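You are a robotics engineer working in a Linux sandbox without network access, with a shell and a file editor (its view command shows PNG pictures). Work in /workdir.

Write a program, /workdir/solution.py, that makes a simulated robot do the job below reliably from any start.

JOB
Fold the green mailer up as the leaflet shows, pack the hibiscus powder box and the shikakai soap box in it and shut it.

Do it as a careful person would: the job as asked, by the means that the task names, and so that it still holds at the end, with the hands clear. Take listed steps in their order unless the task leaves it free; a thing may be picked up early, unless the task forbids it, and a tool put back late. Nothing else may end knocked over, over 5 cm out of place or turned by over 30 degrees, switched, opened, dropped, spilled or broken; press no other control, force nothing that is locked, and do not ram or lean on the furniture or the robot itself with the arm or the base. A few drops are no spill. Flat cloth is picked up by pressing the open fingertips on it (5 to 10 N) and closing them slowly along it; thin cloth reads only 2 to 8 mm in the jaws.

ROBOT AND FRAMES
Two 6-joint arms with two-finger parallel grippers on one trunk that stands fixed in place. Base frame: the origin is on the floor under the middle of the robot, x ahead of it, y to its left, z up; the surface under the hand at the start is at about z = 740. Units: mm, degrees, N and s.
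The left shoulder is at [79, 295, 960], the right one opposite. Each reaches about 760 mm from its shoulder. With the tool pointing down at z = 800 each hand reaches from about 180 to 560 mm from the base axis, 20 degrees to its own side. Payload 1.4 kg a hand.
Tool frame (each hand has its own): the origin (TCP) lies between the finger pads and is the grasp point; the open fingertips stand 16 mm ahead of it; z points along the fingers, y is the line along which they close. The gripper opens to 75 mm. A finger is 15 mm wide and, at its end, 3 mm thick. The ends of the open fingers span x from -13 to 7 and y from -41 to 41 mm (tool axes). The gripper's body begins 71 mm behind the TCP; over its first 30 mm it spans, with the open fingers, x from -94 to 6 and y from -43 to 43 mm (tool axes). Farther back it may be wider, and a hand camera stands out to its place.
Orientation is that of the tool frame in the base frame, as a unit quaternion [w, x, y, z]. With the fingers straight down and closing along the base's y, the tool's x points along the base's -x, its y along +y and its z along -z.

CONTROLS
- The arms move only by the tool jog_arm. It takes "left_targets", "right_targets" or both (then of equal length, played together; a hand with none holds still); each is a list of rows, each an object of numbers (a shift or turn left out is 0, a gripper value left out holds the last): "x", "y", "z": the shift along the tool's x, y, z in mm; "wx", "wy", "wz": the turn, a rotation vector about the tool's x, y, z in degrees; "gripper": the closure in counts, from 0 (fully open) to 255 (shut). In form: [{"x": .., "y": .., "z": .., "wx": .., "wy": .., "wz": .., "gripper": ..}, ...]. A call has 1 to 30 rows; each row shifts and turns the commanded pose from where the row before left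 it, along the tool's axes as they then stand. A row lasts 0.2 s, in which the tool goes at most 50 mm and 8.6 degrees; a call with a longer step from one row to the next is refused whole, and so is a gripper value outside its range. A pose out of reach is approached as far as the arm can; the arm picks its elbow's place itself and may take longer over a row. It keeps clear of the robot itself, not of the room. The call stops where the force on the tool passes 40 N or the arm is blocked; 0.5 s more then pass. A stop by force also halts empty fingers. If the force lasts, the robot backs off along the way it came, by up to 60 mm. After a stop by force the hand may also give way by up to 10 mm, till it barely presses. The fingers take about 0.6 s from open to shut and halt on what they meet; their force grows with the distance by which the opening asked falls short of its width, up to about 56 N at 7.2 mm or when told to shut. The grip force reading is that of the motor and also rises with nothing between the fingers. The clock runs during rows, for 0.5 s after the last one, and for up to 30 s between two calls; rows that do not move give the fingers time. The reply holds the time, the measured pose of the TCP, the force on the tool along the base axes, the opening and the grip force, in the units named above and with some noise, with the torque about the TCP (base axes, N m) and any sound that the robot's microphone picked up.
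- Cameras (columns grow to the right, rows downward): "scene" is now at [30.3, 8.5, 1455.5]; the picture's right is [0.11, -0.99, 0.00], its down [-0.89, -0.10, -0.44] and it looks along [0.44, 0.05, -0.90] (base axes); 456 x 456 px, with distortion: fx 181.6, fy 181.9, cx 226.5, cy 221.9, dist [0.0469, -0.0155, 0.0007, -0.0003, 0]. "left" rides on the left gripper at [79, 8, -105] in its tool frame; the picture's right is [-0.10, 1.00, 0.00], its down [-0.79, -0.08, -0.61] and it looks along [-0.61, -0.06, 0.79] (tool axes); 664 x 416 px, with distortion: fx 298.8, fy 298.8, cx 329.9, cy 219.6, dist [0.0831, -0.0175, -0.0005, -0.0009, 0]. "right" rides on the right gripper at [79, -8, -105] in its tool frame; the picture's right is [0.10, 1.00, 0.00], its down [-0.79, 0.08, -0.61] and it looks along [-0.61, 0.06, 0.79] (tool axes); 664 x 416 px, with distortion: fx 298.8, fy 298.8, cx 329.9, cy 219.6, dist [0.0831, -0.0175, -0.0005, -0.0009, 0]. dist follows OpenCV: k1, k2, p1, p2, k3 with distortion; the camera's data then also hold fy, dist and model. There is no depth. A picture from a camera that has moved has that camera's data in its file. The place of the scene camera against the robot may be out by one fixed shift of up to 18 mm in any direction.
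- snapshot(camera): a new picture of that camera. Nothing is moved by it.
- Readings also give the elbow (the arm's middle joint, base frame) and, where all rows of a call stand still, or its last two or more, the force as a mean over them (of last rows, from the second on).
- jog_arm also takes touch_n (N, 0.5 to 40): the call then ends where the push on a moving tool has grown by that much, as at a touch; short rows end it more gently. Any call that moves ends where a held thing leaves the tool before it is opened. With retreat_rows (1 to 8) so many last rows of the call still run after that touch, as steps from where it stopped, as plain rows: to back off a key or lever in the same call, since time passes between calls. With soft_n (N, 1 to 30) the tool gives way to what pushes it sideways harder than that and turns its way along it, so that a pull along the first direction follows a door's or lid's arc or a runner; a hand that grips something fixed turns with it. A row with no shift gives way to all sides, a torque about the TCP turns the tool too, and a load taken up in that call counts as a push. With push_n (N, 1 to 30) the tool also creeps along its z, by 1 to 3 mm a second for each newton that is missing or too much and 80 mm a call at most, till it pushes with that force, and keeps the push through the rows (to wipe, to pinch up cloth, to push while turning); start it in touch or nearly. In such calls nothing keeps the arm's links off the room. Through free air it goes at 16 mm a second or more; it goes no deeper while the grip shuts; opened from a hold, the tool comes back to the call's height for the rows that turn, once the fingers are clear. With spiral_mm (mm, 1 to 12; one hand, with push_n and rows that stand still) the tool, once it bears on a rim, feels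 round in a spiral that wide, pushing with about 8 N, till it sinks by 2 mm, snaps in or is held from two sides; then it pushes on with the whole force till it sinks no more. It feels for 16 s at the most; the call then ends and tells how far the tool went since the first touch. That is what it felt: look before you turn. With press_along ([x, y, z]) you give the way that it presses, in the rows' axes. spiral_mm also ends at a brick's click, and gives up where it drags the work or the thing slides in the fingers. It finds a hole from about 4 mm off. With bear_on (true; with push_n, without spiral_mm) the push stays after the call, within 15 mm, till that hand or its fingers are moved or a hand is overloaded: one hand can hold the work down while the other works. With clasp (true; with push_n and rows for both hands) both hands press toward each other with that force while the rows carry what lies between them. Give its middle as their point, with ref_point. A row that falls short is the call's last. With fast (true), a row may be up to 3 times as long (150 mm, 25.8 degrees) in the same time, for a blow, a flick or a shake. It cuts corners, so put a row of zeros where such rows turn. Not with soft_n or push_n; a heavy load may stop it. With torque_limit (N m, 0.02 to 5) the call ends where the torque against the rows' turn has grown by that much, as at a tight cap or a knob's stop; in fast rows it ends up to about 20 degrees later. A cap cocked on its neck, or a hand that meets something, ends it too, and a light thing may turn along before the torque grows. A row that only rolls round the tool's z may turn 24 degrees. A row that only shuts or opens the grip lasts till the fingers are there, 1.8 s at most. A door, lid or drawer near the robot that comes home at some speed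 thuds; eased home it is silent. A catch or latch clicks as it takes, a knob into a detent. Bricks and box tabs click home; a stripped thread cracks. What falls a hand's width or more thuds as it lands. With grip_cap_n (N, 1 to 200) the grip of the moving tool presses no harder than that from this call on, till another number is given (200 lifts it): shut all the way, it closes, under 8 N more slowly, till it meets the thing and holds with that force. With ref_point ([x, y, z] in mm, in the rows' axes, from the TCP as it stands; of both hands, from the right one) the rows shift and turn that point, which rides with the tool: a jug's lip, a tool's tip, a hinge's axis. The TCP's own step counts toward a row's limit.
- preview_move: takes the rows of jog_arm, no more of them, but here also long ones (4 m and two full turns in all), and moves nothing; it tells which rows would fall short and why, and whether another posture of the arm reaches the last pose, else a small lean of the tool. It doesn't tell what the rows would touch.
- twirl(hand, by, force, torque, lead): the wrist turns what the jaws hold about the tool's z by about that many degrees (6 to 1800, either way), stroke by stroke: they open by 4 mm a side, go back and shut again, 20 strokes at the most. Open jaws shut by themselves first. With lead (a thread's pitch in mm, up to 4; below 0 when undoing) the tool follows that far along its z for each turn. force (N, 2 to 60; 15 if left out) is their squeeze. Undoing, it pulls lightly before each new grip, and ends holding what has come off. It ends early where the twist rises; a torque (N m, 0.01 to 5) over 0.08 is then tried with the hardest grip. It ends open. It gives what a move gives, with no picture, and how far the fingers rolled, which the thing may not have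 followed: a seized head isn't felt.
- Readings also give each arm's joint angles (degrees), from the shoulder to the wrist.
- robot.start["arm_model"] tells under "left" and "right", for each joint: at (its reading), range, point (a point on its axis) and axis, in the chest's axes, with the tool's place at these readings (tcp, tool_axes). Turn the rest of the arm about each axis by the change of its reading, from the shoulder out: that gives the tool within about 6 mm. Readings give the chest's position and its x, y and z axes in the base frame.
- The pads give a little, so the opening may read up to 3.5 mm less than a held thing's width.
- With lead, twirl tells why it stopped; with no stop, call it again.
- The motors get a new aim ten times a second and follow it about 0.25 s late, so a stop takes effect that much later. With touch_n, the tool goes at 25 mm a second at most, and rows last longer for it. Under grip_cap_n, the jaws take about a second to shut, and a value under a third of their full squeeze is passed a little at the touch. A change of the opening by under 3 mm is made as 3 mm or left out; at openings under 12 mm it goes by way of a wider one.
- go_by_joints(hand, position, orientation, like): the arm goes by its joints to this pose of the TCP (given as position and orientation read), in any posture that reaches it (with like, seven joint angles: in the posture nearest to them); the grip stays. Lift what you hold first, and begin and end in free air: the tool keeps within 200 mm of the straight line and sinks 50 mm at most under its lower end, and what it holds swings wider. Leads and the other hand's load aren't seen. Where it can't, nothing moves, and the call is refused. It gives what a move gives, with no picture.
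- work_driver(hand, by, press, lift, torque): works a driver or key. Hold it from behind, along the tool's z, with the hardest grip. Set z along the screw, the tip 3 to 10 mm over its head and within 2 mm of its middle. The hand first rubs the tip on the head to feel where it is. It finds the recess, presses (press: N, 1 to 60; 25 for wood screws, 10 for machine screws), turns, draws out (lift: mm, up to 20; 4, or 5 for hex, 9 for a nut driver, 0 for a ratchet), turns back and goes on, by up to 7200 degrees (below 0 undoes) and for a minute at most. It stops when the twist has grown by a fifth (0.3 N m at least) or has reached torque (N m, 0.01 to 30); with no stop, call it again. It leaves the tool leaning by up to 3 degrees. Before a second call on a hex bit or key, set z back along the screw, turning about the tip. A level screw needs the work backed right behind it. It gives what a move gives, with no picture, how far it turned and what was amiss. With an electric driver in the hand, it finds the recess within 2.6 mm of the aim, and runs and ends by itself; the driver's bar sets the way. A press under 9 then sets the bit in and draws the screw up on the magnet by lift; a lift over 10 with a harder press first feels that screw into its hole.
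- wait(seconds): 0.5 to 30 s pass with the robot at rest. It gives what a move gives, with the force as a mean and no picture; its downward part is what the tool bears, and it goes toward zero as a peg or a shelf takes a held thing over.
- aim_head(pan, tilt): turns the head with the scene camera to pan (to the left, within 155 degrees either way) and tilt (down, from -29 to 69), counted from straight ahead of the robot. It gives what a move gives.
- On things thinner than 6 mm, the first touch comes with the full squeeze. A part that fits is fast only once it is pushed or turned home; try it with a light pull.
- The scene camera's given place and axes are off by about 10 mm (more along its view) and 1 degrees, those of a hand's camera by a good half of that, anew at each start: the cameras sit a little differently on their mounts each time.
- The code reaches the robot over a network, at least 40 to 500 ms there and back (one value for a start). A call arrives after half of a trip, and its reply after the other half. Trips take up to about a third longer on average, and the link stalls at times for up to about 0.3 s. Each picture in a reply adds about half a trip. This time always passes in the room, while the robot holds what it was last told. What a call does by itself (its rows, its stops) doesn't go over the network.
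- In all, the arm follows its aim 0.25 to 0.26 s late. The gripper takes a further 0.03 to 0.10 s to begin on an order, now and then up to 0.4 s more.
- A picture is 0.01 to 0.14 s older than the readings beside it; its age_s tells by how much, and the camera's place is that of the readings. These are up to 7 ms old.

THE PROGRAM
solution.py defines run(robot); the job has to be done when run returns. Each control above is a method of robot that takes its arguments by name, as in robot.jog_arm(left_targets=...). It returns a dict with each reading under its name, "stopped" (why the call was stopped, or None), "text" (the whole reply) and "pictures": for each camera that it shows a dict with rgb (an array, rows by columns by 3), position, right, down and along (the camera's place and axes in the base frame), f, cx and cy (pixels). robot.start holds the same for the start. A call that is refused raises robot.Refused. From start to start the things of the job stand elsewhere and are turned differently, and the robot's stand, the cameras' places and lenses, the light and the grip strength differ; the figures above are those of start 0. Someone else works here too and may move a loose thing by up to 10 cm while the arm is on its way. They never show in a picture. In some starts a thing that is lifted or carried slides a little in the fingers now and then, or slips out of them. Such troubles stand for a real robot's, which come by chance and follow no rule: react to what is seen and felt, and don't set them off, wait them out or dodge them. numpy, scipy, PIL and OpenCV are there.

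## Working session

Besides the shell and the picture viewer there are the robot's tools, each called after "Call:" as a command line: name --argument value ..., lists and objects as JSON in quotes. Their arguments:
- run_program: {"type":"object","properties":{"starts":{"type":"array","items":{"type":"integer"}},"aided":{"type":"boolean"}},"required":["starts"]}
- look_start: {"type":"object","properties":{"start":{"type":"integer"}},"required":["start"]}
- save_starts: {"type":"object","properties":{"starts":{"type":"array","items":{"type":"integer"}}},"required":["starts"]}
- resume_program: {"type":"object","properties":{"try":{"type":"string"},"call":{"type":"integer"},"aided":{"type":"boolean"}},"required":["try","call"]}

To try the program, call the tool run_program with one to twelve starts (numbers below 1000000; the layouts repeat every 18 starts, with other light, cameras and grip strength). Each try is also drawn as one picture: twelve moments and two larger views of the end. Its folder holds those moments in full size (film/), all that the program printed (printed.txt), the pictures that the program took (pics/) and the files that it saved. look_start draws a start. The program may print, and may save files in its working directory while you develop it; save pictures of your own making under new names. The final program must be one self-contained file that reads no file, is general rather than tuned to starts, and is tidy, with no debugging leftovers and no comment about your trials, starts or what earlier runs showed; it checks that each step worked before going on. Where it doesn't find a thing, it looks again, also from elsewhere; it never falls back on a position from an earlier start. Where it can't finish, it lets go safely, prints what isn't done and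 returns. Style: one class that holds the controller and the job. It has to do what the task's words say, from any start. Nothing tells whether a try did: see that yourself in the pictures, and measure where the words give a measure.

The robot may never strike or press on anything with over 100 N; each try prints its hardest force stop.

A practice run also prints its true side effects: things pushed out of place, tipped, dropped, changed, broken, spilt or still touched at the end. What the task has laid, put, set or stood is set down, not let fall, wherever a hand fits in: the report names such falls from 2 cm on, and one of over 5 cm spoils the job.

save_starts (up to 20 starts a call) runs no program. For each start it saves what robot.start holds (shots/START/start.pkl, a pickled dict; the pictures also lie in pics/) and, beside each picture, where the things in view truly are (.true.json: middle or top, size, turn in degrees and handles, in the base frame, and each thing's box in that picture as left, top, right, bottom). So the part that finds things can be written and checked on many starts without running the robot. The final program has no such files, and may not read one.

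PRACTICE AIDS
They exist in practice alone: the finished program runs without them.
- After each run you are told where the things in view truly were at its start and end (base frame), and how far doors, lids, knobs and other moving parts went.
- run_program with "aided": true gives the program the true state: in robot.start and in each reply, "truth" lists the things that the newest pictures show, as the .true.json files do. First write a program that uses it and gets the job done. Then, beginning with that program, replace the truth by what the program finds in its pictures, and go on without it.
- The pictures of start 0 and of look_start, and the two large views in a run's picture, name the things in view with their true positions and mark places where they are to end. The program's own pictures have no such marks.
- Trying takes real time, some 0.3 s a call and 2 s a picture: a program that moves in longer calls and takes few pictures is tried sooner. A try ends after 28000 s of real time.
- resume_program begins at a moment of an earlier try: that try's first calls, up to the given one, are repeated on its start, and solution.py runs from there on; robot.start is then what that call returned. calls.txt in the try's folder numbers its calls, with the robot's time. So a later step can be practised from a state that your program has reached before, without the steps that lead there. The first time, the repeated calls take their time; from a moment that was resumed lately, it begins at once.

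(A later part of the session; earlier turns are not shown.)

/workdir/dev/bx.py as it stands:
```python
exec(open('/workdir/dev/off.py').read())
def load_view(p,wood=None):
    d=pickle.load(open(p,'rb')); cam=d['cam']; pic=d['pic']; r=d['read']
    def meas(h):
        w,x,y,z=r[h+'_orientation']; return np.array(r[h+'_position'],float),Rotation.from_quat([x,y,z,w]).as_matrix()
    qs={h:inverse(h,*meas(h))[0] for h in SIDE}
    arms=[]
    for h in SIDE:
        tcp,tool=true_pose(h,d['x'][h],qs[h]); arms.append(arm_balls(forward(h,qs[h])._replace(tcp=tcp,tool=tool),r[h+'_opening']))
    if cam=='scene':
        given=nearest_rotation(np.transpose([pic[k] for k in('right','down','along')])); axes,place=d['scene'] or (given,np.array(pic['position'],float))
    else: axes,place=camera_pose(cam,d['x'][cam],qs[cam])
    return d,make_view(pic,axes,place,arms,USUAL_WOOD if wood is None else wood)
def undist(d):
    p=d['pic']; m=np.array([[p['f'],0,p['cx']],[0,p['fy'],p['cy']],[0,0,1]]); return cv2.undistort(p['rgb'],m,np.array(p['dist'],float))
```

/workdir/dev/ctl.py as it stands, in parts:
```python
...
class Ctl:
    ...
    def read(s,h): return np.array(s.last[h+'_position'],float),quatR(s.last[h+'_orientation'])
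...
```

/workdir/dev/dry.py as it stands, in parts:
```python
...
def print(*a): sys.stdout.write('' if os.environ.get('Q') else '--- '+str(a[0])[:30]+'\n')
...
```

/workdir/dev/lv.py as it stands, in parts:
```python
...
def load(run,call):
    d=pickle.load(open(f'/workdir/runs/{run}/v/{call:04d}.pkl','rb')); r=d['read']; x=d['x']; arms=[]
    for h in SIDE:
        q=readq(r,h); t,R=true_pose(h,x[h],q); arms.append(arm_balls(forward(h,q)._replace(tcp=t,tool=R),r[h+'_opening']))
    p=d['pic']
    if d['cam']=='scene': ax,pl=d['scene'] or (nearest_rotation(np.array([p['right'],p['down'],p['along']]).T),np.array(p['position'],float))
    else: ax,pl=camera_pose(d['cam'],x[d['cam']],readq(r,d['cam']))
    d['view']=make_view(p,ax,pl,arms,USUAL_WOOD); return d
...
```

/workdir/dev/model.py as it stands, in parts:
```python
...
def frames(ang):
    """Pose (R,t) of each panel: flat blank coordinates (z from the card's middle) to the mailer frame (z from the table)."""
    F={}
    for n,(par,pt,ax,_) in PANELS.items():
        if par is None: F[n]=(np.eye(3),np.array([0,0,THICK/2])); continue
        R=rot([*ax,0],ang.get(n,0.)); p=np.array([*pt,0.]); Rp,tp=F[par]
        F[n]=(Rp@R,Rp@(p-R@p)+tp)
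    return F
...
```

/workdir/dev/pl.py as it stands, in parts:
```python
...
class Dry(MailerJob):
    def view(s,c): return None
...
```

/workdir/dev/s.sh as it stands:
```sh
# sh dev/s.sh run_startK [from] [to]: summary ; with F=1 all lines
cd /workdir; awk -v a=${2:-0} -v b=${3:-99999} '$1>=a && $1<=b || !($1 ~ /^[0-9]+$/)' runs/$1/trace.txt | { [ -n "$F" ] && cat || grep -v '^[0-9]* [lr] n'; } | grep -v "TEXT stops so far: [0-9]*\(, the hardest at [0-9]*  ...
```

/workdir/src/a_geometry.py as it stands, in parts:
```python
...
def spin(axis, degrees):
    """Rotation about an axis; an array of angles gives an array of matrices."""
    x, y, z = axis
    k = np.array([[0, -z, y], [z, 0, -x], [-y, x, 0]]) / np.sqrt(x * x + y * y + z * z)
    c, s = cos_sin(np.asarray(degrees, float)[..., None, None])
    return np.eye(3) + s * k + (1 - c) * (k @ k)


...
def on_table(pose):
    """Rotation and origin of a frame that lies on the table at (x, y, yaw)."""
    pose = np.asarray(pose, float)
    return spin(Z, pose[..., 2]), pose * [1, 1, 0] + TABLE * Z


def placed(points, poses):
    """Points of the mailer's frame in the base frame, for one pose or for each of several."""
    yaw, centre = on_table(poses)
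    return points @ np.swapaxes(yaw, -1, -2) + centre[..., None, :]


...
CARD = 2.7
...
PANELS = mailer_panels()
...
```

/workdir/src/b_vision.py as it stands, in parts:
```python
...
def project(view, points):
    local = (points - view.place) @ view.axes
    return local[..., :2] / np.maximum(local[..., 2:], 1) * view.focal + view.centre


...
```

```bash
cd /workdir && cat > /tmp/v1.py <<'E'
exec(open('/workdir/dev/bx.py').read())
import sys
def draw(img,view,frames,col,S):
    for n,(R,o) in frames.items():
        if n not in('lid','front','outerR','outerL','topR','topL','tuck','back'): continue
        P=PANELS[n].outline@R[:,:2].T+o
        sg=np.sign((view.place-P[0])@R[:,2]); P=P+sg*R[:,2]*CARD/2
        cv2.polylines(img,[np.int32((project(view,P)+.5)*S)],True,col if n=='lid' else (200,200,0),1,cv2.LINE_AA)
ims=[]
for run,calls in (('091_start97',(920,922)),('091_start66',(919,921))):
  row=[]
  for c in calls:
    d,v=load_view(f'/workdir/runs/{run}/v/{c:04d}.pkl')
    img=undist(d); P=project(v,placed(np.array([[0,0,50.]]),d['pose']))[0]
    x,y=np.int32(np.clip(P-[170,130],0,[664-340,416-260])); S=2.5
    big=cv2.resize(img,None,fx=S,fy=S,interpolation=cv2.INTER_CUBIC)
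    row.append(big[int(y*S):int(y*S)+650,int(x*S):int(x*S)+850])
    print(run,c,d['cam'],(v.place-on_table(d['pose'])[1])@spin(Z,d['pose'][2]),d['tang']['lid'])
  ims.append(np.hstack(row))
cv2.imwrite('/tmp/a.png',np.vstack(ims)[...,::-1])
E
ls runs/091_start66/v | tail -5; python3 /tmp/v1.py
```

```text
0906.pkl
0907.pkl
0909.pkl
0918.pkl
0921.pkl
091_start97 920 left [-59.8 -41.8 272.2] 91.2
091_start97 922 right [ 177.1 -153.9  274.9] 91.2Traceback (most recent call last):
  File "/tmp/v1.py", line 13, in <module>
    d,v=load_view(f'/workdir/runs/{run}/v/{c:04d}.pkl')
        ~~~~~~~~~^^^^^^^^^^^^^^^^^^^^^^^^^^^^^^^^^^^^^^
  File "<string>", line 3, in load_view
FileNotFoundError: [Errno 2] No such file or directory: '/workdir/runs/091_start66/v/0919.pkl'
```

```bash
cd /workdir && sed -i 's/(919,921)/(918,921)/' /tmp/v1.py && python3 /tmp/v1.py
```

```text
091_start97 920 left [-59.8 -41.8 272.2] 91.2
091_start97 922 right [ 177.1 -153.9  274.9] 91.2
091_start66 918 left [-180.1 -124.4  264.9] 84.4
091_start66 921 right [ 45.6 -90.6 224. ] 84.4
```

View /tmp/a.png

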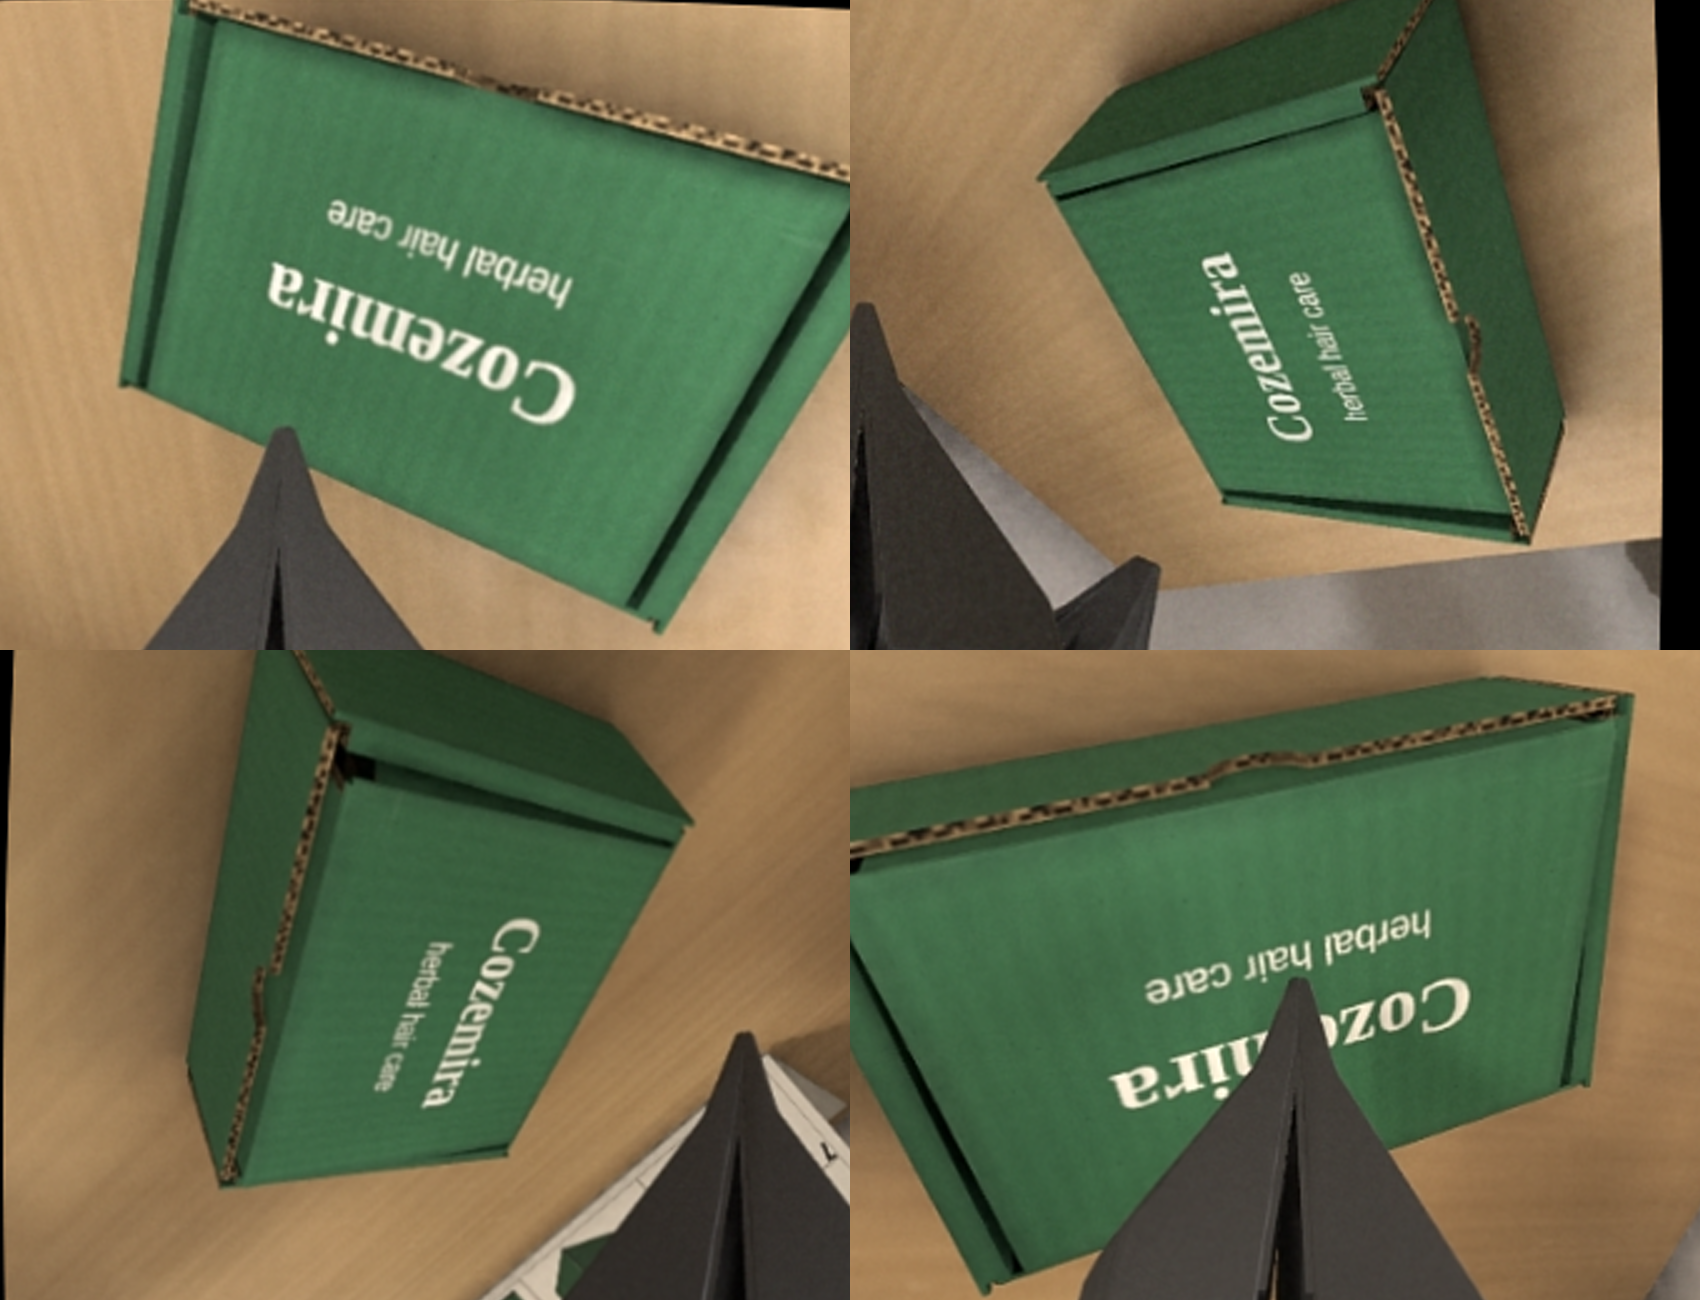

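```bash
cd /workdir && F=1 W=150 sh dev/s.sh 091_start66 867 924 | sed -e 's/ f=[0-9\/]*//; s/\[[RL]\]//g'; echo; F=1 W=150 sh dev/s.sh 091_start97 908 940 | sed -e 's/ f=[0-9\/]*//; s/\[[RL]\]//g' | grep -v fly
```

```text
867 LOOK 0.84 11s 442,-20,-112 mv-4.9,2.9,0.2 b=89 tuck=42  wR=93 oL=88 tL=82 iL=98 beL=90 feL=90 wL=92
867 > squeeze_flap tuck
868 r n18 g20,54,256 e1,0,-5 F-3,3,3 op40.0/0 mv-4.9,2.9,0.2   
869 r n1 g20,53,228 e2,-0,-5 F-2,3,1 op40.0/0 mv-4.9,2.9,0.2   
870 r n1 g20,53,228 e-1,0,2 F2,-2,-2 op40.0/0 mv-4.9,2.9,0.2   
871 r n1 g20,53,228 e0,2,2 F1,-4,-1 op40.0/0 mv-4.9,2.9,0.2   
872 r n1 g20,53,228 e-1,-1,1 F-0,1,1 op40.0/0 mv-4.9,2.9,0.2   
873 r n18 g20,35,180 e4,-8,-5 F-0,2,6 op74.9/0 mv-4.9,2.9,0.2 b=91 lid=16 tuck=70  
874 r n7 g20,40,154 e4,-18,19 F3,-3,12 op44.5/2 mv-4.9,2.9,0.2 lid=11 tuck=81  
875 r n5 g20,46,147 e2,-17,2 F1,-1,4 op32.9/0 mv-4.9,2.9,0.2 lid=9 tuck=128  
876 r n2 g20,46,147 e1,-17,0 F-2,3,5 op33.1/1 mv-4.9,2.9,0.2 tuck=131  
877 l n12 g-42,-57,116 e3,-2,-5 F0,3,-1 op30.4/0 mv-4.9,2.9,0.2   
878 l n19 fly 243,286,1036 e7 mv-4.9,2.9,0.2   
879 r n2 g20,37,145 e1,-13,-6 F-2,2,2 op33.1/1 mv-4.9,2.9,0.2 lid=11 tuck=138  
880 r n3 g20,28,142 e1,-9,-7 F-4,5,3 op33.1/2 mv-4.9,2.9,0.2 lid=15  
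881 r n3 g20,19,138 e1,-7,-7 F-4,4,2 op33.3/3 mv-4.9,2.9,0.2 lid=19 tuck=140  
882 r n3 g20,11,133 e2,-6,-7 F-2,3,3 op33.3/2 mv-4.5,2.0,0.2 lid=25  
883 r n3 g20,3,127 e3,-8,-7 F-1,2,3 op33.5/2 mv-2.5,-0.4,-0.8 lid=31  
884 r n3 g20,-4,121 e4,-7,-6 F-1,1,2 op33.1/2 mv-1.7,-2.3,-0.8 lid=36  
885 r n3 g20,-10,113 e4,-6,-6 F1,0,3 op33.1/2 mv-1.7,-2.3,-0.8 lid=43  
886 r n3 g20,-15,105 e3,-6,-6 F0,0,4 op33.3/2 mv-1.7,-2.3,-0.8 lid=50  
887 r n3 g20,-19,97 e3,-4,-7 F1,-1,4 op33.1/2 mv-3.0,-1.7,-0.8 lid=57  
888 r n3 g20,-22,88 e3,-4,-7 F-2,-1,4 op33.1/2 mv-3.0,-1.7,-0.8 lid=64  
889 l n17 g-45,13,150 e-3,-2,-1 F-1,-1,1 op0.0/35 mv-3.0,-1.7,-0.8   
890 l n2 g-45,-6,108 e-1,-2,-6 F-0,4,1 op0.0/35 mv-3.0,-1.7,-0.8   
891 l n1 g-45,-6,108 e-1,-0,-0 F1,2,0 op0.0/35 mv-3.0,-1.7,-0.8   
892 l n1 g-45,-6,108 e-0,2,2 F-0,-1,-0 op0.0/34 mv-3.0,-1.7,-0.8   
893 l n1 g-45,-6,108 e-1,1,1 F0,3,0 op0.0/35 mv-3.0,-1.7,-0.8   
894 l n8 g-45,-12,95 e-1,5,1 F0,-4,1 op0.0/35 mv-3.0,-1.7,-0.8   
895 r n22 g55,-46,138 e-1,-4,1 F-0,0,-1 op41.2/0 mv-2.5,-0.4,1.2 tuck=105  
896 l n23 g-45,-18,62 e-1,-1,3 F-0,-0,11 op0.0/35 mv-3.0,-1.7,1.2 lid=91 tuck=88  
899 l n43 g-45,-17,79 e0,1,-1 F0,2,0 op0.0/34 mv-3.0,-1.7,1.2   
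900 l n2 g-45,-6,137 e-0,-0,-1 F1,-4,-0 op0.0/35 mv-3.0,-1.7,1.2   
901 r n14 fly 236,-286,1036 e1 mv-3.0,-1.7,1.2   
902 l n8 fly 486,-12,951 e3 mv-3.0,-1.7,1.2   
904 l n15 fly 242,285,1036 e6 mv-3.0,-1.7,1.2   
905 r n8 fly 381,-144,944 e2 mv-3.0,-1.7,1.2   
906 LOOK 0.73 6s 437,-19,-111 mv-3.7,3.7,-0.1 b=92 lid=85/91 tuck=91/88  wR=93 oL=89 tL=82 iL=98 beL=90 feL=90 wL=92
907 PREP lid is not shu 437,-19,-111 1 right leeway 14 1s
907 SAVE prepared t2280 real1665
908 l n17 g-45,-12,131 e-2,-3,-1 F-2,3,-0 op0.0/35 mv-3.7,3.7,-0.1   
910 l n2 g-45,-16,85 e-3,1,1 F-0,1,1 op0.0/34 mv-3.7,3.7,-0.1   
911 l n1 g-45,-16,85 e-0,0,-0 F0,-0,1 op0.0/35 mv-3.7,3.7,-0.1   
912 l n24 g-45,-18,62 e-2,-10,2 F-1,-1,16 op0.0/35 mv-3.7,3.7,-0.1   
915 l n44 g-45,-17,79 e2,-2,-4 F-0,0,-1 op0.0/35 mv-3.1,5.0,-0.1 lid=86 tuck=93  
916 l n2 g-45,-6,137 e1,-1,-5 F-0,-2,-1 op0.0/35 mv-3.1,5.0,-0.1 lid=84 tuck=95  
917 l n7 fly 458,80,952 e5 mv-3.1,5.0,-0.1   
919 l n12 fly 244,288,1035 e8 mv-3.1,5.0,-0.1   
920 r n6 fly 417,-19,856 e2 mv-3.1,5.0,-0.1   
921 LOOK 0.72 4s 439,-22,-111 mv-5.5,2.3,0.1 b=92 lid=89/84 tuck=87/95 oR=89 tR=82 iR=98 beR=90 feR=90 wR=93 oL=89 tL=82 iL=98 beL=90 feL=90 wL=9
921 > recover
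922 r n10 fly 238,-283,1035 e2 mv-5.5,2.3,0.1   
924 END real1698

908 r n1 g-45,-6,108 e0,-0,-1 F-0,-1,-0 op0.0/42 mv6.1,-16.0,0.3   
909 r n1 g-45,-6,108 e0,1,1 F-0,-1,-0 op0.0/43 mv6.1,-16.0,0.3   
910 r n1 g-45,-6,108 e0,1,1 F-0,1,1 op0.0/43 mv6.1,-16.0,0.3   
911 r n7 g-45,-12,95 e-1,6,1 F0,3,2 op0.0/42 mv6.1,-16.0,0.3   
912 l n22 g55,-46,138 e-2,-2,3 F-1,-0,-2 op41.2/0 mv5.0,-13.2,1.3 tuck=105  
913 r n20 g-45,-18,62 e-3,5,4 F-0,1,11 op0.0/43 mv5.4,-14.1,2.3 lid=91 tuck=88  
916 r n35 g-45,-17,79 e0,-1,-3 F-1,1,-1 op0.0/42 mv5.4,-14.1,2.3   
917 r n2 g-45,-6,137 e1,-1,-1 F1,-4,-0 op0.0/42 mv5.4,-14.1,2.3   
922 LOOK 0.77 6s 429,-49,-71 mv3.3,-9.7,-0.1 b=92 lid=83/91 tuck=88 oR=90 tR=82/80 iR=98 beR=90 feR=90 wR=94 oL=89 tL=82 iL=98 beL=90 feL=90 wL=9
923 PREP lid is not shu 429,-49,-71 1 right leeway 14 1s
923 SAVE prepared t2015 real1577
925 l n11 g-45,-11,133 e0,4,-0 F-0,1,0 op0.0/31 mv-3.3,-9.7,0.1   
927 l n2 g-45,-16,87 e1,5,1 F0,1,1 op0.0/32 mv-3.3,-9.7,0.1   
928 l n1 g-45,-16,87 e1,-1,-2 F1,0,0 op0.0/32 mv-3.3,-9.7,0.1   
929 l n1 g-45,-16,87 e0,-1,-2 F1,-0,0 op0.0/32 mv-3.3,-9.7,0.1   
930 l n1 g-45,-16,87 e-1,-0,-2 F1,1,0 op0.0/31 mv-3.3,-9.7,0.1   
931 l n25 g-45,-18,62 e-13,-6,3 F-6,-3,20 op0.0/31 mv-3.3,-9.7,0.1   
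934 l n46 g-45,-17,79 e-1,-2,-4 F1,0,-1 op0.0/31 mv1.5,-8.1,0.1   
935 l n2 g-45,-6,137 e-1,-2,-4 F0,-1,-3 op0.0/31 mv1.5,-8.1,0.1   
940 LOOK 0.80 5s 433,-52,-71 mv-2.9,-10.4,-0.3 b=92 lid=89 tuck=89 oR=91 tR=82/80 iR=98 beR=90 feR=90 wR=94 oL=88 tL=82 iL=98 beL=90 feL=90 wL=93
940 > recover
```

```bash
cd /workdir && cat src/c_control.py
```

```text
# ---------------------------------------------------------------------------------- control

# A waypoint in the mailer's frame: the tool's point (tool frame) is to be at place and to put force
# and torque (N mm) on what it touches; opening sets the jaws; folds is how the card then stands.
Way = namedtuple('Way', 'place tool force point opening torque folds',
                 defaults=(np.zeros(3), TIP, None, np.zeros(3), {}))
# The same without the mirror, as a rehearsal notes it; without a tcp the hand goes to rest.
Moment = namedtuple('Moment', 'hand tcp tool place force torque opening angles', defaults=[None] * 7)
Variant = namedtuple('Variant', 'flip worker action box', defaults=[None])
Stage = namedtuple('Stage', 'title done folds variants')

REST = np.array([5, -24, 110, 78, 90, 0.0])                # joint angles of an arm that is drawn in
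TALLEST_THING = TABLE + 280
WALL_FITTINGS = 22                                        # frames and sills may stand out of a wall so far
POSE_STEP = np.array([20, 20, 7.5])
POSES = np.mgrid[220:641:20, -360:281:20, -180:180:7.5].transpose(1, 2, 3, 0)
AMPLE, HOPELESS = 14.0, -6.0                              # leeway, in degrees or in steps of 2 mm
GRABS = np.array([(194, 0), (-194, 0), (105, 186), (-105, 186), (0, 257), (0, 30),
                  (116, 88), (-116, 88), (116, -88), (-116, -88)], float)
PAD_CENTRE = np.array([0, 0, 10.0])
PACKING_LEAN, BOX_LEANS = 31, (0, 16, 31, 45, -16)
LID_HINGE = np.array([0, 57, 64.4])
NOWHERE = np.full(MAP_POINTS.shape[:2], -100.0)          # an empty zone
EAR_IN, STANDING, TUCKED = 81, 80, 66                     # degrees of an ear, a side and the lid
ATTEMPTS = 8
SIDE_SHAPES = [(90, 82, 98)] + [(outer, top, inner) for outer in range(4, 70, 8)
                                for top, inner in ((0, 12), (15, 25), (28, 48), (39, 70), (50, 65))]


class Setback(Exception):
    """A step did not go as it should."""


def at_poses(field, poses):
    """Interpolates a field that is given on POSES."""
    index = (poses - POSES[0, 0, 0]) / POSE_STEP
    index[..., :2] = np.clip(index[..., :2], 0, np.array(field.shape[:2]) - 1)
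    return map_coordinates(field, np.moveaxis(index, -1, 0), order=1, mode='grid-wrap')


def pose_gap(poses, other):
    """How far poses are from another one; a degree counts as 2.5 mm."""
    return np.hypot(norm((poses - other)[..., :2]), 2.5 * wrap((poses - other)[..., 2]))


def nearness(poses, others):
    return sum(np.exp(-np.square(pose_gap(poses, other) / 35)) for other in others)


def intrusion(zone, name, poses):
    """How far a box at each pose reaches into a zone."""
    outline = np.array([(x, y, 0) for x, y in product((-0.5, 0, 0.5), repeat=2)]) * BOXES[name]
    return on_map(zone, placed(outline, poses)).max(-1)


def dragged(poses, grabs, pulls):
    """Where the flat blank gets to when a fingertip on it at grabs is drawn by pulls (base frame)."""
    def rotated(yaw, v):
        c, s = cos_sin(yaw)
        return np.stack([c * v[..., 0] - s * v[..., 1], s * v[..., 0] + c * v[..., 1]], -1)

    yaw, lever = poses[..., 2], grabs - [0, 65]
    for _ in range(5):
        arm = rotated(yaw, lever)
        moment = arm[..., 0] * pulls[..., 1] - arm[..., 1] * pulls[..., 0]
        yaw = yaw + np.degrees(0.138 * moment / (17000 + norm(lever)**2))
    finger = poses[..., :2] + rotated(poses[..., 2], grabs)
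    return np.concatenate([finger + 0.9 * pulls - rotated(yaw, grabs), yaw[..., None]], -1), finger


def blend(a, b, share):
    return a @ from_vector(share * to_vector(a.T @ b))


def heading(direction):
    return np.degrees(np.arctan2(direction[1], direction[0]))


def leaning(lean, toward=0):
    """Fingers down, but pointing lean degrees toward a heading; the camera trails."""
    return spin(Z, toward) @ spin(Y, -lean) @ DOWN


def along_side(angle, lean):
    """Fingers pointing inward along a side wall that stands at an angle, leaning toward the lid."""
    return spin(Y, 90 - angle) @ leaning(lean, 90)


def low_corner(tool, y=0):
    """The lower corner of a fingertip that is y from the middle, in the tool frame."""
    return TIP + [-5.5 * np.sign(round(tool[2, 0], 2)), y, 0]


def astride(name, angles, at, azimuth, tilt=0, off=0, **more):
    """Fingers on either face of a panel, come in from an azimuth of the flat blank."""
    out = spin(Z, azimuth) @ X
    across = np.cross(out, Z)
    tool = panel_frames(angles)[name][0] @ spin(across, tilt) @ pointing(-out, across)
    return Way(on_card(name, angles, *at, off), tool, folds=angles, **more)


def side_angles(outer, top, inner):
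    return {'outerR': outer, 'topR': top, 'innerR': inner}


def sided(action, flip):
    """An action on one side of the mailer, done by the hand of that side."""
    return Variant(flip, 'right' if flip > 0 else 'left', action)


class MailerJob:
    """Drives the robot through the job.

    Steps are written for the mailer's right side, with one hand as the worker and the other as its
    helper; flip = -1 mirrors them. While script is a list they are only rehearsed into it.
    """

    def __init__(self, robot):
        self.robot, self.reading = robot, robot.start
        self.random = np.random.default_rng(0)
        self.errors = {hand: ERROR_MEAN for hand in SIDE}
        self.aim = {hand: self.measured(hand) for hand in SIDE}
        self.bias = {hand: np.zeros(3) for hand in SIDE}
        self.jaws = {hand: FULL_OPENING for hand in SIDE}
        self.goal = {}
        self.holding = set()
        self.loose_grip = False                           # the jaws only wedge the card, so they may seem empty
        self.load = {hand: None for hand in SIDE}
        self.clicks = 0
        self.flip, self.worker, self.script = 1, 'right', None
        self.pose, self.angles = None, {name: 0.0 for name in FOLDS}
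        self.moving, self.clicked = (), set()
        self.boxes, self.packed, self.stuck = {}, set(), set()
        self.failed_at, self.snags = [], []               # poses of the mailer where a stage or a pull failed
        self.room, self.scene_camera, self.wood, self.later_zones = None, None, {}, {}

    # ------------------------------------------------------------------------ readings, frames

    def call(self, control, **arguments):
        try:
            self.reading = getattr(self.robot, control)(**arguments)
        except self.robot.Refused as refusal:
            raise Setback(f'{control} was refused: {refusal}') from None
        self.clicks += sum(line.count('click') for line in self.reading['text'].splitlines()
                           if line.startswith('heard'))
        short = max((float(amount) for amounts in re.findall(r'short by ([\d.]+) mm and ([\d.]+)', self.reading['text'])
                     for amount in amounts), default=0)
        if self.reading['stopped'] or short > 5:
            self.aim.update({hand: self.measured(hand) for hand in SIDE
                             if self.reading['stopped'] or hand + '_targets' in arguments})
            raise Setback(self.reading['stopped'] or 'a move fell short')

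    def measured(self, hand):
        w, x, y, z = self.reading[hand + '_orientation']
        return np.array(self.reading[hand + '_position'], float), Rotation.from_quat([x, y, z, w]).as_matrix()

    def joints(self, hand):
        return inverse(hand, *self.measured(hand))[0]

    def opening(self, hand, rehearsed):
        return self.reading[hand + '_opening'] if self.script is None else rehearsed

    def require(self, condition, trouble):
        if self.script is None and not condition:
            raise Setback(trouble)

    @property
    def helper(self):
        return OTHER[self.worker]

    def mirrored(self, angles):
        """Folds as the steps see them, and back."""
        swap = {'R': 'L', 'L': 'R'} if self.flip < 0 else {}
        return {name[:-1] + swap.get(name[-1], name[-1]): angle for name, angle in angles.items()}

    def fold(self, name):
        return self.mirrored(self.angles)[name]

    def expect(self, folds):
        self.angles = {**self.angles, **self.mirrored(folds)}

    def moment(self, hand, way):
        across = np.array([self.flip, 1, 1])
        return Moment(hand, (way.place - way.tool @ way.point) * across,
                      way.tool * across[:, None] * [1, self.flip, 1], way.place * across,
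                      way.force * across, way.torque * across * self.flip, self.jaws[hand], self.angles)

    def from_base(self, place, tool):
        """A place and an orientation of the base frame as the steps see them."""
        yaw, centre = on_table(self.pose)
        across = np.array([self.flip, 1, 1])
        return (place - centre) @ yaw * across, yaw.T @ tool * across[:, None] * [1, self.flip, 1]

    def reached(self, hand):
        """Where the working point of the hand's last waypoint really is."""
        if self.script is not None:
            return self.goal[hand].place
        tcp, tool = self.from_base(*true_pose(hand, self.errors[hand], self.joints(hand)))
        return tcp + tool @ self.goal[hand].point

    # --------------------------------------------------------------------------------- moving

    def postures(self, moment, poses):
        """Joint readings for a moment, their margin, and the command that also gives its force.

        The joints are springs, so a force is a deflection.
        """
        yaw, centre = on_table(poses)
        q, margin = readings_for(moment.hand, self.errors[moment.hand], centre + yaw @ moment.tcp,
                                 yaw @ moment.tool)
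        chain = forward(moment.hand, q)
        load = joint_torques(chain, chain.tcp + yaw @ (moment.place - moment.tcp), yaw @ moment.force,
                             yaw @ moment.torque)
        return q, margin, q + np.degrees(load / STIFFNESS)

    def joints_for(self, hand, way):
        _, margin, command = self.postures(self.moment(hand, way), self.pose)
        self.require(margin > HOPELESS, 'a pose is out of reach')
        return np.clip(command, LIMITS[:, 0] + 1, LIMITS[:, 1] - 1)

    def note(self, hand, way):
        self.goal[hand] = way
        self.expect(way.folds)
        if way.opening is not None:
            self.jaws[hand] = float(np.clip(way.opening, 0, FULL_OPENING))
            if way.opening > 12:
                self.holding.discard(hand)
        if self.script is not None:
            self.script.append(self.moment(hand, way))

    def play(self, hand, rows, cap=None):
        """Sends rows of (TCP, orientation, opening or None), given as the readings would be."""
        options, targets, aims, sources = {} if cap is None else {'grip_cap_n': cap}, [], [self.aim[hand]], []
        for source, (tcp, tool, opening) in enumerate(rows):
            shift, turn = tcp - aims[-1][0], to_vector(aims[-1][1].T @ tool)
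            count = int(max(norm(shift) / 48, norm(turn) / 8.4)) + 1
            for _ in range(count):
                last_tcp, last_tool = aims[-1]
                step = np.r_[shift @ last_tool, turn] / count
                targets.append(dict(zip(('x', 'y', 'z', 'wx', 'wy', 'wz'), step.tolist())))
                if opening is not None:
                    targets[-1]['gripper'] = round(255 * (1 - opening / FULL_OPENING))
                aims.append((last_tcp + shift / count, last_tool @ from_vector(turn / count)))
                sources.append(source)
        for first in range(0, len(targets), 30):
            try:
                self.call('jog_arm', **{hand + '_targets': targets[first:first + 30]}, **options)
            except Setback as setback:
                lost = re.search(r'row (\d+).*held thing', str(setback))
                if not (lost and self.loose_grip):
                    raise
                return self.play(hand, rows[sources[first + int(lost[1]) - 1]:], cap)
            self.aim[hand] = aims[min(first + 30, len(targets))]

    def rows_to(self, hand, start, way, step, turn):
        chain = forward(hand, self.joints_for(hand, way))
        shift = chain.tcp + self.bias[hand] - start[0]
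        count = max(1, int(np.ceil(max(norm(shift) / step, norm(to_vector(start[1].T @ chain.tool)) / turn))))
        opening = None if way.opening is None else self.jaws[hand]
        return [(start[0] + shift * share, blend(start[1], chain.tool, share), opening)
                for share in np.arange(1, count + 1) / count]

    def move(self, hand, *ways, step=30, turn=8, cap=None):
        """Straight through waypoints, at most step (mm) and turn (degrees) a row."""
        rows = []
        for way in ways:
            self.note(hand, way)
            if self.script is None:
                rows += self.rows_to(hand, rows[-1] if rows else self.aim[hand], way, step, turn)
        self.play(hand, rows, cap)

    def grip(self, hand, opening, rows=3, cap=200):
        self.move(hand, *[self.goal[hand]._replace(opening=opening)] * rows, cap=cap)

    def settle(self, hand, tolerance=0.8, tries=3):
        """In free air: takes out what friction and weight leave between command and hand."""
        for _ in range(tries):
            miss = self.goal[hand].place - self.reached(hand)
            if norm(miss) < tolerance:
                break
            self.require(norm(miss) < 35, 'the hand is held up by something')
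            self.bias[hand] = self.bias[hand] + 0.9 * spin(Z, self.pose[2]) @ (miss * [self.flip, 1, 1])
            self.move(hand, self.goal[hand])

    def dwell(self, seconds):
        if self.script is None:
            self.call('wait', seconds=seconds)

    def balls(self, hand, q, opening):
        tcp, tool = true_pose(hand, self.errors[hand], q)
        return arm_balls(forward(hand, q)._replace(tcp=tcp, tool=tool), opening)

    def room_gap(self, balls, radii):
        things = np.hypot(np.maximum(on_map(self.room.things, balls), 0), np.maximum(balls[..., 2] - TALLEST_THING, 0))
        walls = on_map(self.room.bounds, balls) - np.interp(balls[..., 2] - TABLE, [60, 140], [0, WALL_FITTINGS])
        return (np.minimum(things, walls) - radii).min(-1)

    def clearance(self, hand, q, opening, without=()):
        """The room that an arm and its load have at joint readings q (one a row).

        without may name boxes, the 'mailer' and the 'table'.
        """
        balls, radii = self.balls(hand, q, opening), RADII
        if self.load[hand] is not None:
            tcp, tool = true_pose(hand, self.errors[hand], q)
            balls = np.concatenate([balls, tcp[:, None] + self.load[hand] @ np.swapaxes(tool, 1, 2)], 1)
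            radii = np.r_[RADII, np.full(len(self.load[hand]), 10)]
        solids = [(spin(Z, pose[2]), np.r_[pose[:2], TABLE + BOXES[name][2] / 2], BOXES[name] / 2)
                  for name, pose in self.boxes.items() if name not in {*without, *self.packed}]
        if 'mailer' not in without:
            solids += panel_cuboids(placed_frames(self.pose, self.angles))
        other = self.balls(OTHER[hand], self.joints(OTHER[hand]), self.jaws[OTHER[hand]])
        gap = cuboid_gap(balls, solids + TRUNK)
        gap = np.minimum(gap, (cdist(balls.reshape(-1, 3), other) - RADII).min(1).reshape(gap.shape) - 15)
        if 'table' not in without:
            gap = np.minimum(gap, balls[..., 2] - TABLE)
        return np.minimum((gap - radii).min(1), self.room_gap(balls, radii))

    def detours(self, hand, ends):
        """Postures to fly by: the ends drawn back, raised and set upright, and some high ones."""
        tcps, tools = [], []
        for q in ends:
            chain = forward(hand, q)
            upright = np.degrees(np.arccos(np.clip(-chain.tool[2, 2], -1, 1))) * unit(np.cross(chain.tool[:, 2], -Z))
            inward = unit((ARM_BASE[hand] - chain.tcp) * [1, 1, 0])
            for back, up, near, share in ((45, 0, 0, 0), (100, 0, 0, 0), (0, 50, 0, 0), (0, 120, 0, 0),
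                                          (40, 70, 0, 0.3), (0, 130, 50, 0.5), (0, 60, 70, 0),
                                          (0, 200, 30, 0.5), (0, 200, 110, 0.8)):
                tcps.append(chain.tcp - back * chain.tool[:, 2] + up * Z + near * inward)
                tools.append(from_vector(share * upright) @ chain.tool)
        q, margin = inverse(hand, np.array(tcps), np.array(tools))
        spread = self.random.uniform([-20, -10, 70, 20, 60, -100], [60, 45, 130, 80, 120, 100], (24, 6))
        return np.r_[q[margin > 2], spread, [REST]]

    def route(self, hand, start, end, opening):
        """Joint readings along a path that keeps clear of everything, and the room at each."""
        nodes = np.r_[[start, end], self.detours(hand, (start, end))]
        gaps = self.clearance(hand, nodes, opening)
        keep = (gaps > min(15, *gaps[:2]) - 1) | (np.arange(len(nodes)) < 2)
        nodes, gaps = nodes[keep], gaps[keep]
        balls = self.balls(hand, nodes, opening)[:, ::3]
        length = np.maximum(norm(balls[:, None] - balls).max(-1), 2 * abs(nodes[:, None] - nodes).max(-1))
        cost, legs = length + 40, {}
        while True:
            before, path = dijkstra(cost, indices=0, return_predecessors=True)[1], [1]
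            while path[0] != 0:
                path.insert(0, before[path[0]])
            unseen = [leg for leg in zip(path, path[1:]) if leg not in legs]
            if not unseen:
                break
            for a, b in unseen:
                q = np.linspace(nodes[a], nodes[b], int(length[a, b] / 14) + 2)[1:]
                gap = self.clearance(hand, q, opening)
                away = norm(self.balls(hand, q, opening)[:, None, ::3] - balls[:2]).max(-1)
                wanted = np.minimum(32, (gaps[:2] - 3 + 0.25 * away).min(1))
                legs[a, b] = q, gap
                cost[a, b] += np.sum(np.square(np.maximum(wanted - gap, 0)) + 500 * (gap < min(3, *gaps[:2]) - 3))
        legs = [legs[leg] for leg in zip(path, path[1:])]
        least = min(3, *gaps[:2]) - 6 - 2 * min(len(self.failed_at), 3)
        self.require(min(gap.min() for _, gap in legs) > least, 'there is no free way for the arm')
        return legs

    def travel(self, hand, end, opening=None):
        """Flies to a posture, the slower the less room there is."""
        other = OTHER[hand]
        between = cdist(self.balls(hand, end, FULL_OPENING), self.balls(other, self.joints(other), FULL_OPENING))
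        if other not in self.holding and (between - RADII - RADII[:, None]).min() < 40:
            self.rest(other)
        start = inverse(hand, *self.aim[hand])[0]
        width = max(self.reading[hand + '_opening'], opening or 0)
        rows, last = [], self.aim[hand]
        for postures, gaps in self.route(hand, start, end, width):
            fine = np.linspace(start, postures[-1], 4 * len(postures) + 1)[1:]
            chain, start = forward(hand, fine), postures[-1]
            for i, (tcp, tool, gap) in enumerate(zip(chain.tcp, chain.tool, np.repeat(gaps, 4))):
                pace = np.clip(gap / 50, 0.4, 1)
                if i == len(fine) - 1 or norm(tcp - last[0]) > 40 * pace or norm(to_vector(last[1].T @ tool)) > 6.3 * pace + 0.4:
                    rows.append((tcp, tool, None))
                    last = tcp, tool
            if gaps[-1] < 60:
                rows.append(rows[-1])
        if opening is not None:
            rows[len(rows) // 3] = rows[len(rows) // 3][:2] + (opening,)
            self.jaws[hand] = opening
        self.bias[hand] = np.zeros(3)
        self.play(hand, rows, cap=200 if self.load[hand] is None else None)

    def fly(self, hand, way):
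        self.note(hand, way)
        if self.script is None:
            self.travel(hand, self.joints_for(hand, way), None if way.opening is None else self.jaws[hand])

    def rest(self, *hands):
        for hand in hands:
            if self.script is not None:
                self.script.append(Moment(hand))
            elif abs(inverse(hand, *self.aim[hand])[0] - REST).max() > 1:
                self.travel(hand, REST, 0)

    def approach(self, hand, hover, *near):
        """Flies to hover, makes sure that the mailer is still there, and comes to rest nearer by."""
        self.fly(hand, hover)
        if self.script is None and not self.holding:
            self.require(not self.mailer_moved(), 'the mailer was moved')
        if near:
            self.move(hand, *near)
            self.settle(hand)

    def lift_off(self, hand, height):
        place, tool = self.reached(hand), self.goal[hand].tool
        self.move(hand, Way(place + 5 * Z, tool), Way(place + height * Z, tool))
        self.holding.discard(hand)

    def pinch(self, hand, way, cap=200):
        self.move(hand, way._replace(opening=0), way, way, way, step=6, cap=cap)
        self.holding.add(hand)
        self.check_card(hand)

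    def check_card(self, hand):
        self.require(1.0 < self.opening(hand, CARD) < 12, 'the card is not in the jaws')

    def withdraw(self, hand):
        """Lets go of whatever the hand has and draws it out, along its fingers if it can."""
        q = self.joints(hand)
        self.holding.discard(hand)
        tcp, tool = self.measured(hand)
        opening = self.reading[hand + '_opening']
        if self.load[hand] is None and (self.drawn_in(hand) or self.clearance(hand, q[None], opening)[0] > 15):
            return
        self.load[hand] = None
        self.jaws[hand] = min(max(opening + 12, 30), FULL_OPENING) if opening > 1 else 0
        rows = [(self.aim[hand][0] + (tcp - self.aim[hand][0]) * share, blend(self.aim[hand][1], tool, share), None)
                for share in (0.25, 0.5, 0.75, 1)] + [(tcp, tool, self.jaws[hand])] * 3
        directions = unit([-tool[:, 2], Z * 0.4 - tool[:, 2], Z - tool[:, 2], Z])
        postures, margin = inverse(hand, tcp + 60 * directions, np.array([tool] * 4))
        merit = np.minimum(self.clearance(hand, postures, self.jaws[hand]), 25) + 5 * np.minimum(margin, 0)
        direction = directions[np.argmax(merit - 3 * np.arange(4))]
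        self.play(hand, rows + [(tcp + direction * d, tool, None) for d in range(10, 61, 10)], cap=200)

    def recover(self):
        """Brings both hands clear and gives the arms a known command again."""
        self.loose_grip = False
        for action in (self.withdraw, self.rest, self.anchor):
            for hand in sorted(SIDE, key=lambda hand: hand in self.holding):
                for _ in range(3):
                    try:
                        action(hand)
                        break
                    except Setback:
                        continue

    def drawn_in(self, hand):
        return abs(self.joints(hand) - REST).max() < 20

    def anchor(self, hand):
        if self.drawn_in(hand):
            chain = forward(hand, REST)
            self.call('go_by_joints', hand=hand, position=chain.tcp.tolist(),
                      orientation=np.roll(Rotation.from_matrix(chain.tool).as_quat(), 1).tolist())
            self.aim[hand] = chain.tcp, chain.tool
```

```bash
cd /workdir && cat > /tmp/v2.py <<'E'
exec(open('/workdir/dev/bx.py').read())
import os
for run in sorted(glob.glob('/workdir/runs/0[89]*_start*')):
    out=[]
    for p in sorted(glob.glob(run+'/v/*.pkl'))[-14:]:
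        d=pickle.load(open(p,'rb'))
        if d['cam']!='scene' and d['tang'].get('lid',0)>70 and d['angles']['lid']>70:
            d,v=load_view(p); c=(v.place-on_table(d['pose'])[1])@spin(Z,d['pose'][2])
            out.append('%s:%.0f s%.2f'%(p[-8:-4],d['tang']['lid'],(c[1]+53)/(c[2]-64)))
    if out: print(os.path.basename(run),' '.join(out))
E
python3 /tmp/v2.py
```

```text
081_start0 0811:91 s-0.03 0813:91 s-0.60
084_start2 0780:91 s0.38 0782:91 s-0.80
086_start19 0870:91 s-0.08 0872:91 s0.05
086_start21 1144:91 s-0.16 1146:91 s-0.10 1151:91 s-1.24 1153:91 s1.37
087_start22 1300:91 s-0.25 1302:91 s0.14 1317:90 s-0.58 1319:90 s-0.17 1332:91 s0.09 1334:91 s-0.75
087_start24 0872:91 s-0.75 0874:91 s-0.54 0888:90 s-0.25 0890:90 s-0.50
089_start58 1118:91 s-0.16 1120:91 s-0.99
091_start20 0820:91 s-0.52 0822:91 s-0.37 0834:83 s-0.27 0836:83 s0.48 0851:91 s-0.66 0853:91 s0.10 0869:91 s-0.90 0872:91 s0.23
091_start29 0900:91 s-0.34 0902:91 s-0.21 0918:91 s-0.44 0921:91 s-0.53 0930:91 s-0.47 0932:91 s-0.43
091_start66 0903:91 s0.03 0906:91 s-0.13 0918:84 s-0.36 0921:84 s-0.23
091_start69 0935:91 s-0.74 0938:91 s-0.55
091_start70 0910:91 s-0.63 0912:91 s-0.39
091_start80 0968:91 s-0.51 0970:91 s-0.28
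091_start95 1087:91 s-0.30 1090:91 s-0.86 1105:91 s0.40 1107:91 s-0.29
091_start97 0920:91 s0.05 0922:91 s-0.48 0938:91 s-0.98 0940:91 s-0.00
```

```bash
cd /workdir && for s in 80 66 69 70 95 97 29 20; do echo "== $s"; awk '/> squeeze_flap tuck/{c=1} c&&/ n[0-9]+ g/{n++; if(n>=2 && $0!~/ n1 /){print; k++}} k>=4{c=0;k=0;n=0}' runs/091_start$s/trace.txt | sed -e 's/ mv[^ ]*//' | cut -c1-120; done
```

```text
== 80
889 r n18 g20,35,180 e6,-2,-4 F-3,5,5 op74.8/0 lid=16 tuck=70  
890 r n7 g20,40,154 e5,-15,20 F5,-1,13 op44.2/2 lid=13 tuck=78  
891 r n5 g20,46,147 e5,-20,27 F6,-4,14 op32.8/3 lid=11 tuck=83  
904 r n19 g28,-58,110 e2,1,2 F2,-0,-0 op31.9/0   
937 r n18 g20,23,178 e5,-3,0 F-3,4,6 op74.2/0 lid=16 tuck=72  
938 r n7 g20,30,152 e4,-10,-0 F0,-1,4 op44.5/1 lid=9 tuck=116  
939 r n5 g20,36,145 e2,-8,0 F4,-4,3 op31.4/3 lid=8 tuck=136  
940 r n2 g20,36,145 e2,-8,0 F-1,-0,4 op31.1/2   
== 66
873 r n18 g20,35,180 e4,-8,-5 F-0,2,6 op74.9/0 back=91 lid=16 tuck=70  
874 r n7 g20,40,154 e4,-18,19 F3,-3,12 op44.5/2 lid=11 tuck=81  
875 r n5 g20,46,147 e2,-17,2 F1,-1,4 op32.9/0 lid=9 tuck=128  
876 r n2 g20,46,147 e1,-17,0 F-2,3,5 op33.1/1 tuck=131  
== 69
906 r n18 g20,35,180 e5,-6,-6 F-1,1,4 op73.9/0 back=91 lid=15 tuck=73  
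907 r n7 g20,40,154 e5,-12,-2 F2,-2,4 op44.2/1 lid=5 tuck=117  
908 r n5 g20,46,146 e5,-11,0 F1,-2,3 op33.2/1 tuck=133  
909 r n2 g20,46,146 e4,-12,-1 F0,0,4 op33.2/0   
== 70
881 r n18 g20,36,180 e5,-5,-5 F-1,2,4 op74.0/1 back=91 lid=14 tuck=70  
882 r n7 g20,41,154 e4,-12,3 F0,-2,4 op44.2/1 lid=4 tuck=112  
883 r n5 g20,47,147 e3,-11,3 F-1,2,4 op34.0/1 tuck=130  
884 r n2 g20,47,147 e3,-10,1 F-2,-1,3 op31.1/1 tuck=134  
== 95
1057 l n18 g20,34,180 e5,-6,-7 F-0,2,5 op74.9/0 back=91 lid=17 tuck=71  
1058 l n7 g20,40,154 e5,-17,18 F3,-2,10 op44.2/2 lid=12 tL=79 tuck=81  
1059 l n5 g20,45,146 e5,-16,4 F0,-1,6 op33.3/1 lid=10 tuck=128  
1060 l n2 g20,45,146 e4,-16,-2 F-0,-0,3 op33.3/0 tuck=132  
== 97
890 l n18 g20,36,180 e5,-7,-6 F2,0,4 op74.8/0 back=91 lid=14 tuck=73  
891 l n7 g20,41,154 e4,-14,0 F-2,2,4 op44.2/1 lid=6 tuck=114  
892 l n4 g20,46,147 e4,-12,3 F2,-1,3 op33.0/0 tuck=130  
893 l n2 g20,46,147 e3,-14,2 F-3,3,5 op33.0/1   
== 29
871 l n18 g20,35,180 e6,-6,-5 F-1,0,2 op74.3/0 tuck=71 lid=14 back=91  
872 l n7 g20,40,154 e7,-13,-3 F-1,0,4 op44.6/0 tuck=118 lid=4  
873 l n5 g20,46,146 e6,-13,0 F1,-1,3 op33.3/0 tuck=131  
874 l n2 g20,46,146 e6,-13,-0 F-3,2,4 op33.3/0   
== 20
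776 r n18 g20,35,180 e6,-5,-3 F-2,3,4 op74.8/0 back=91 lid=14 tuck=71  
777 r n7 g20,40,154 e6,-11,2 F-0,-2,3 op44.2/1 lid=4 tuck=115  
778 r n5 g20,46,146 e5,-10,3 F1,-0,3 op33.0/2 tuck=131  
779 r n2 g20,46,146 e4,-12,2 F2,-1,4 op32.8/1   
```

```bash
cat /tmp/sim.py
```

```text
import numpy as np
from scipy.optimize import minimize
# 2D: u forward, v up from the lid hinge. lid l, tuck a, finger contact radius r
def P(l,a,r):
    l,a=np.radians([l,a]); return np.array([110*np.sin(l)+r*np.sin(l+a),110*np.cos(l)+r*np.cos(l+a)])
def run(path,mu,rest,amax,err,ty=215,ly=227,lel=14,C=np.array([4.0,2.0])):
    l,a=0.,rest; lp=0; ap=rest; r=None; out=[]
    pts=np.concatenate([np.linspace(path[i],path[i+1],12,endpoint=False) for i in range(len(path)-1)]+[[path[-1]]])
    for i,p in enumerate(pts):
        cmd=p[:2]+err+C*p[2:]
        if r is None:
            d=cmd-P(0,0,0); n=np.array([np.cos(np.radians(a)),-np.sin(np.radians(a))])
            if d@n<0: continue
            r=d@[np.sin(np.radians(a)),np.cos(np.radians(a))]
            if r>56: return 'miss'
        kt=ty/(0.43*max(a,amax)); kl=ly/lel
        def hub(x,k,y): return np.where(abs(k*x)<y,k*x*x/2,y*abs(x)-y*y/k/2)*np.pi/180
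        N=1.
        for it in range(4):
            def E(x):
                d=cmd-P(*x); return (d*d/C).sum()/2+hub(x[0]-lp,kl,ly)+hub(max(x[1]-ap,0),kt,ty)+mu*N*np.sqrt((x[2]-r)**2+.01)
            x=minimize(E,[l,a,r],method='SLSQP',bounds=[(l-6,l+6),(a-12,a+12),(max(r-10,3),r+10)]).x; N=min(kt*max(x[1]-ap,0),ty)/max(x[2],3)
        l,a,r=x; lp=np.clip(lp,l-lel,l+lel); ap=max(ap,a-ty/kt)
        if r>56: return 'off edge'
        if i%12==0: out.append((round(l),round(a),round(r)))
    return out
def mk(start,fw={},ff=None,R=44):
    A=list(np.linspace(start,90,5))+[102,114,126,138]; path=[]
    for k,a in enumerate(A):
        s,c=np.sin(np.radians(a)),np.cos(np.radians(a)); e=(np.interp(a,[start,start+35],[.1,.9]) if a<=90 else 1)*215/R
        f=np.interp(a,*zip(*fw.items())) if fw else 0
        path.append([R*s+f,110+R*c+1,e*(max(c,0) if ff is None else ff(a)),-e*s])
    path=np.array(path); first=path[0].copy(); first[1]+=16; first[2:]=0
    return np.r_[[first],path]
if __name__=='__main__':
  for name,st,mx,fw in (('now',44,78,{}),('fw',44,78,{44:2,67:10,90:16,102:14,114:8,126:3,138:0}),('crease',52,92,{}),('crease100',57,100,{}),('both',52,92,{52:2,70:8,90:12,102:10,114:6,126:2,138:0})):
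    print(name)
    for mu in (.35,.5,1):
      for err in ((-4,0),(0,0),(5,0)):
        o=run(mk(st,fw),mu,st,mx,np.array(err,float)); print('  ',mu,err,o if isinstance(o,str) else o[-5::2])
```

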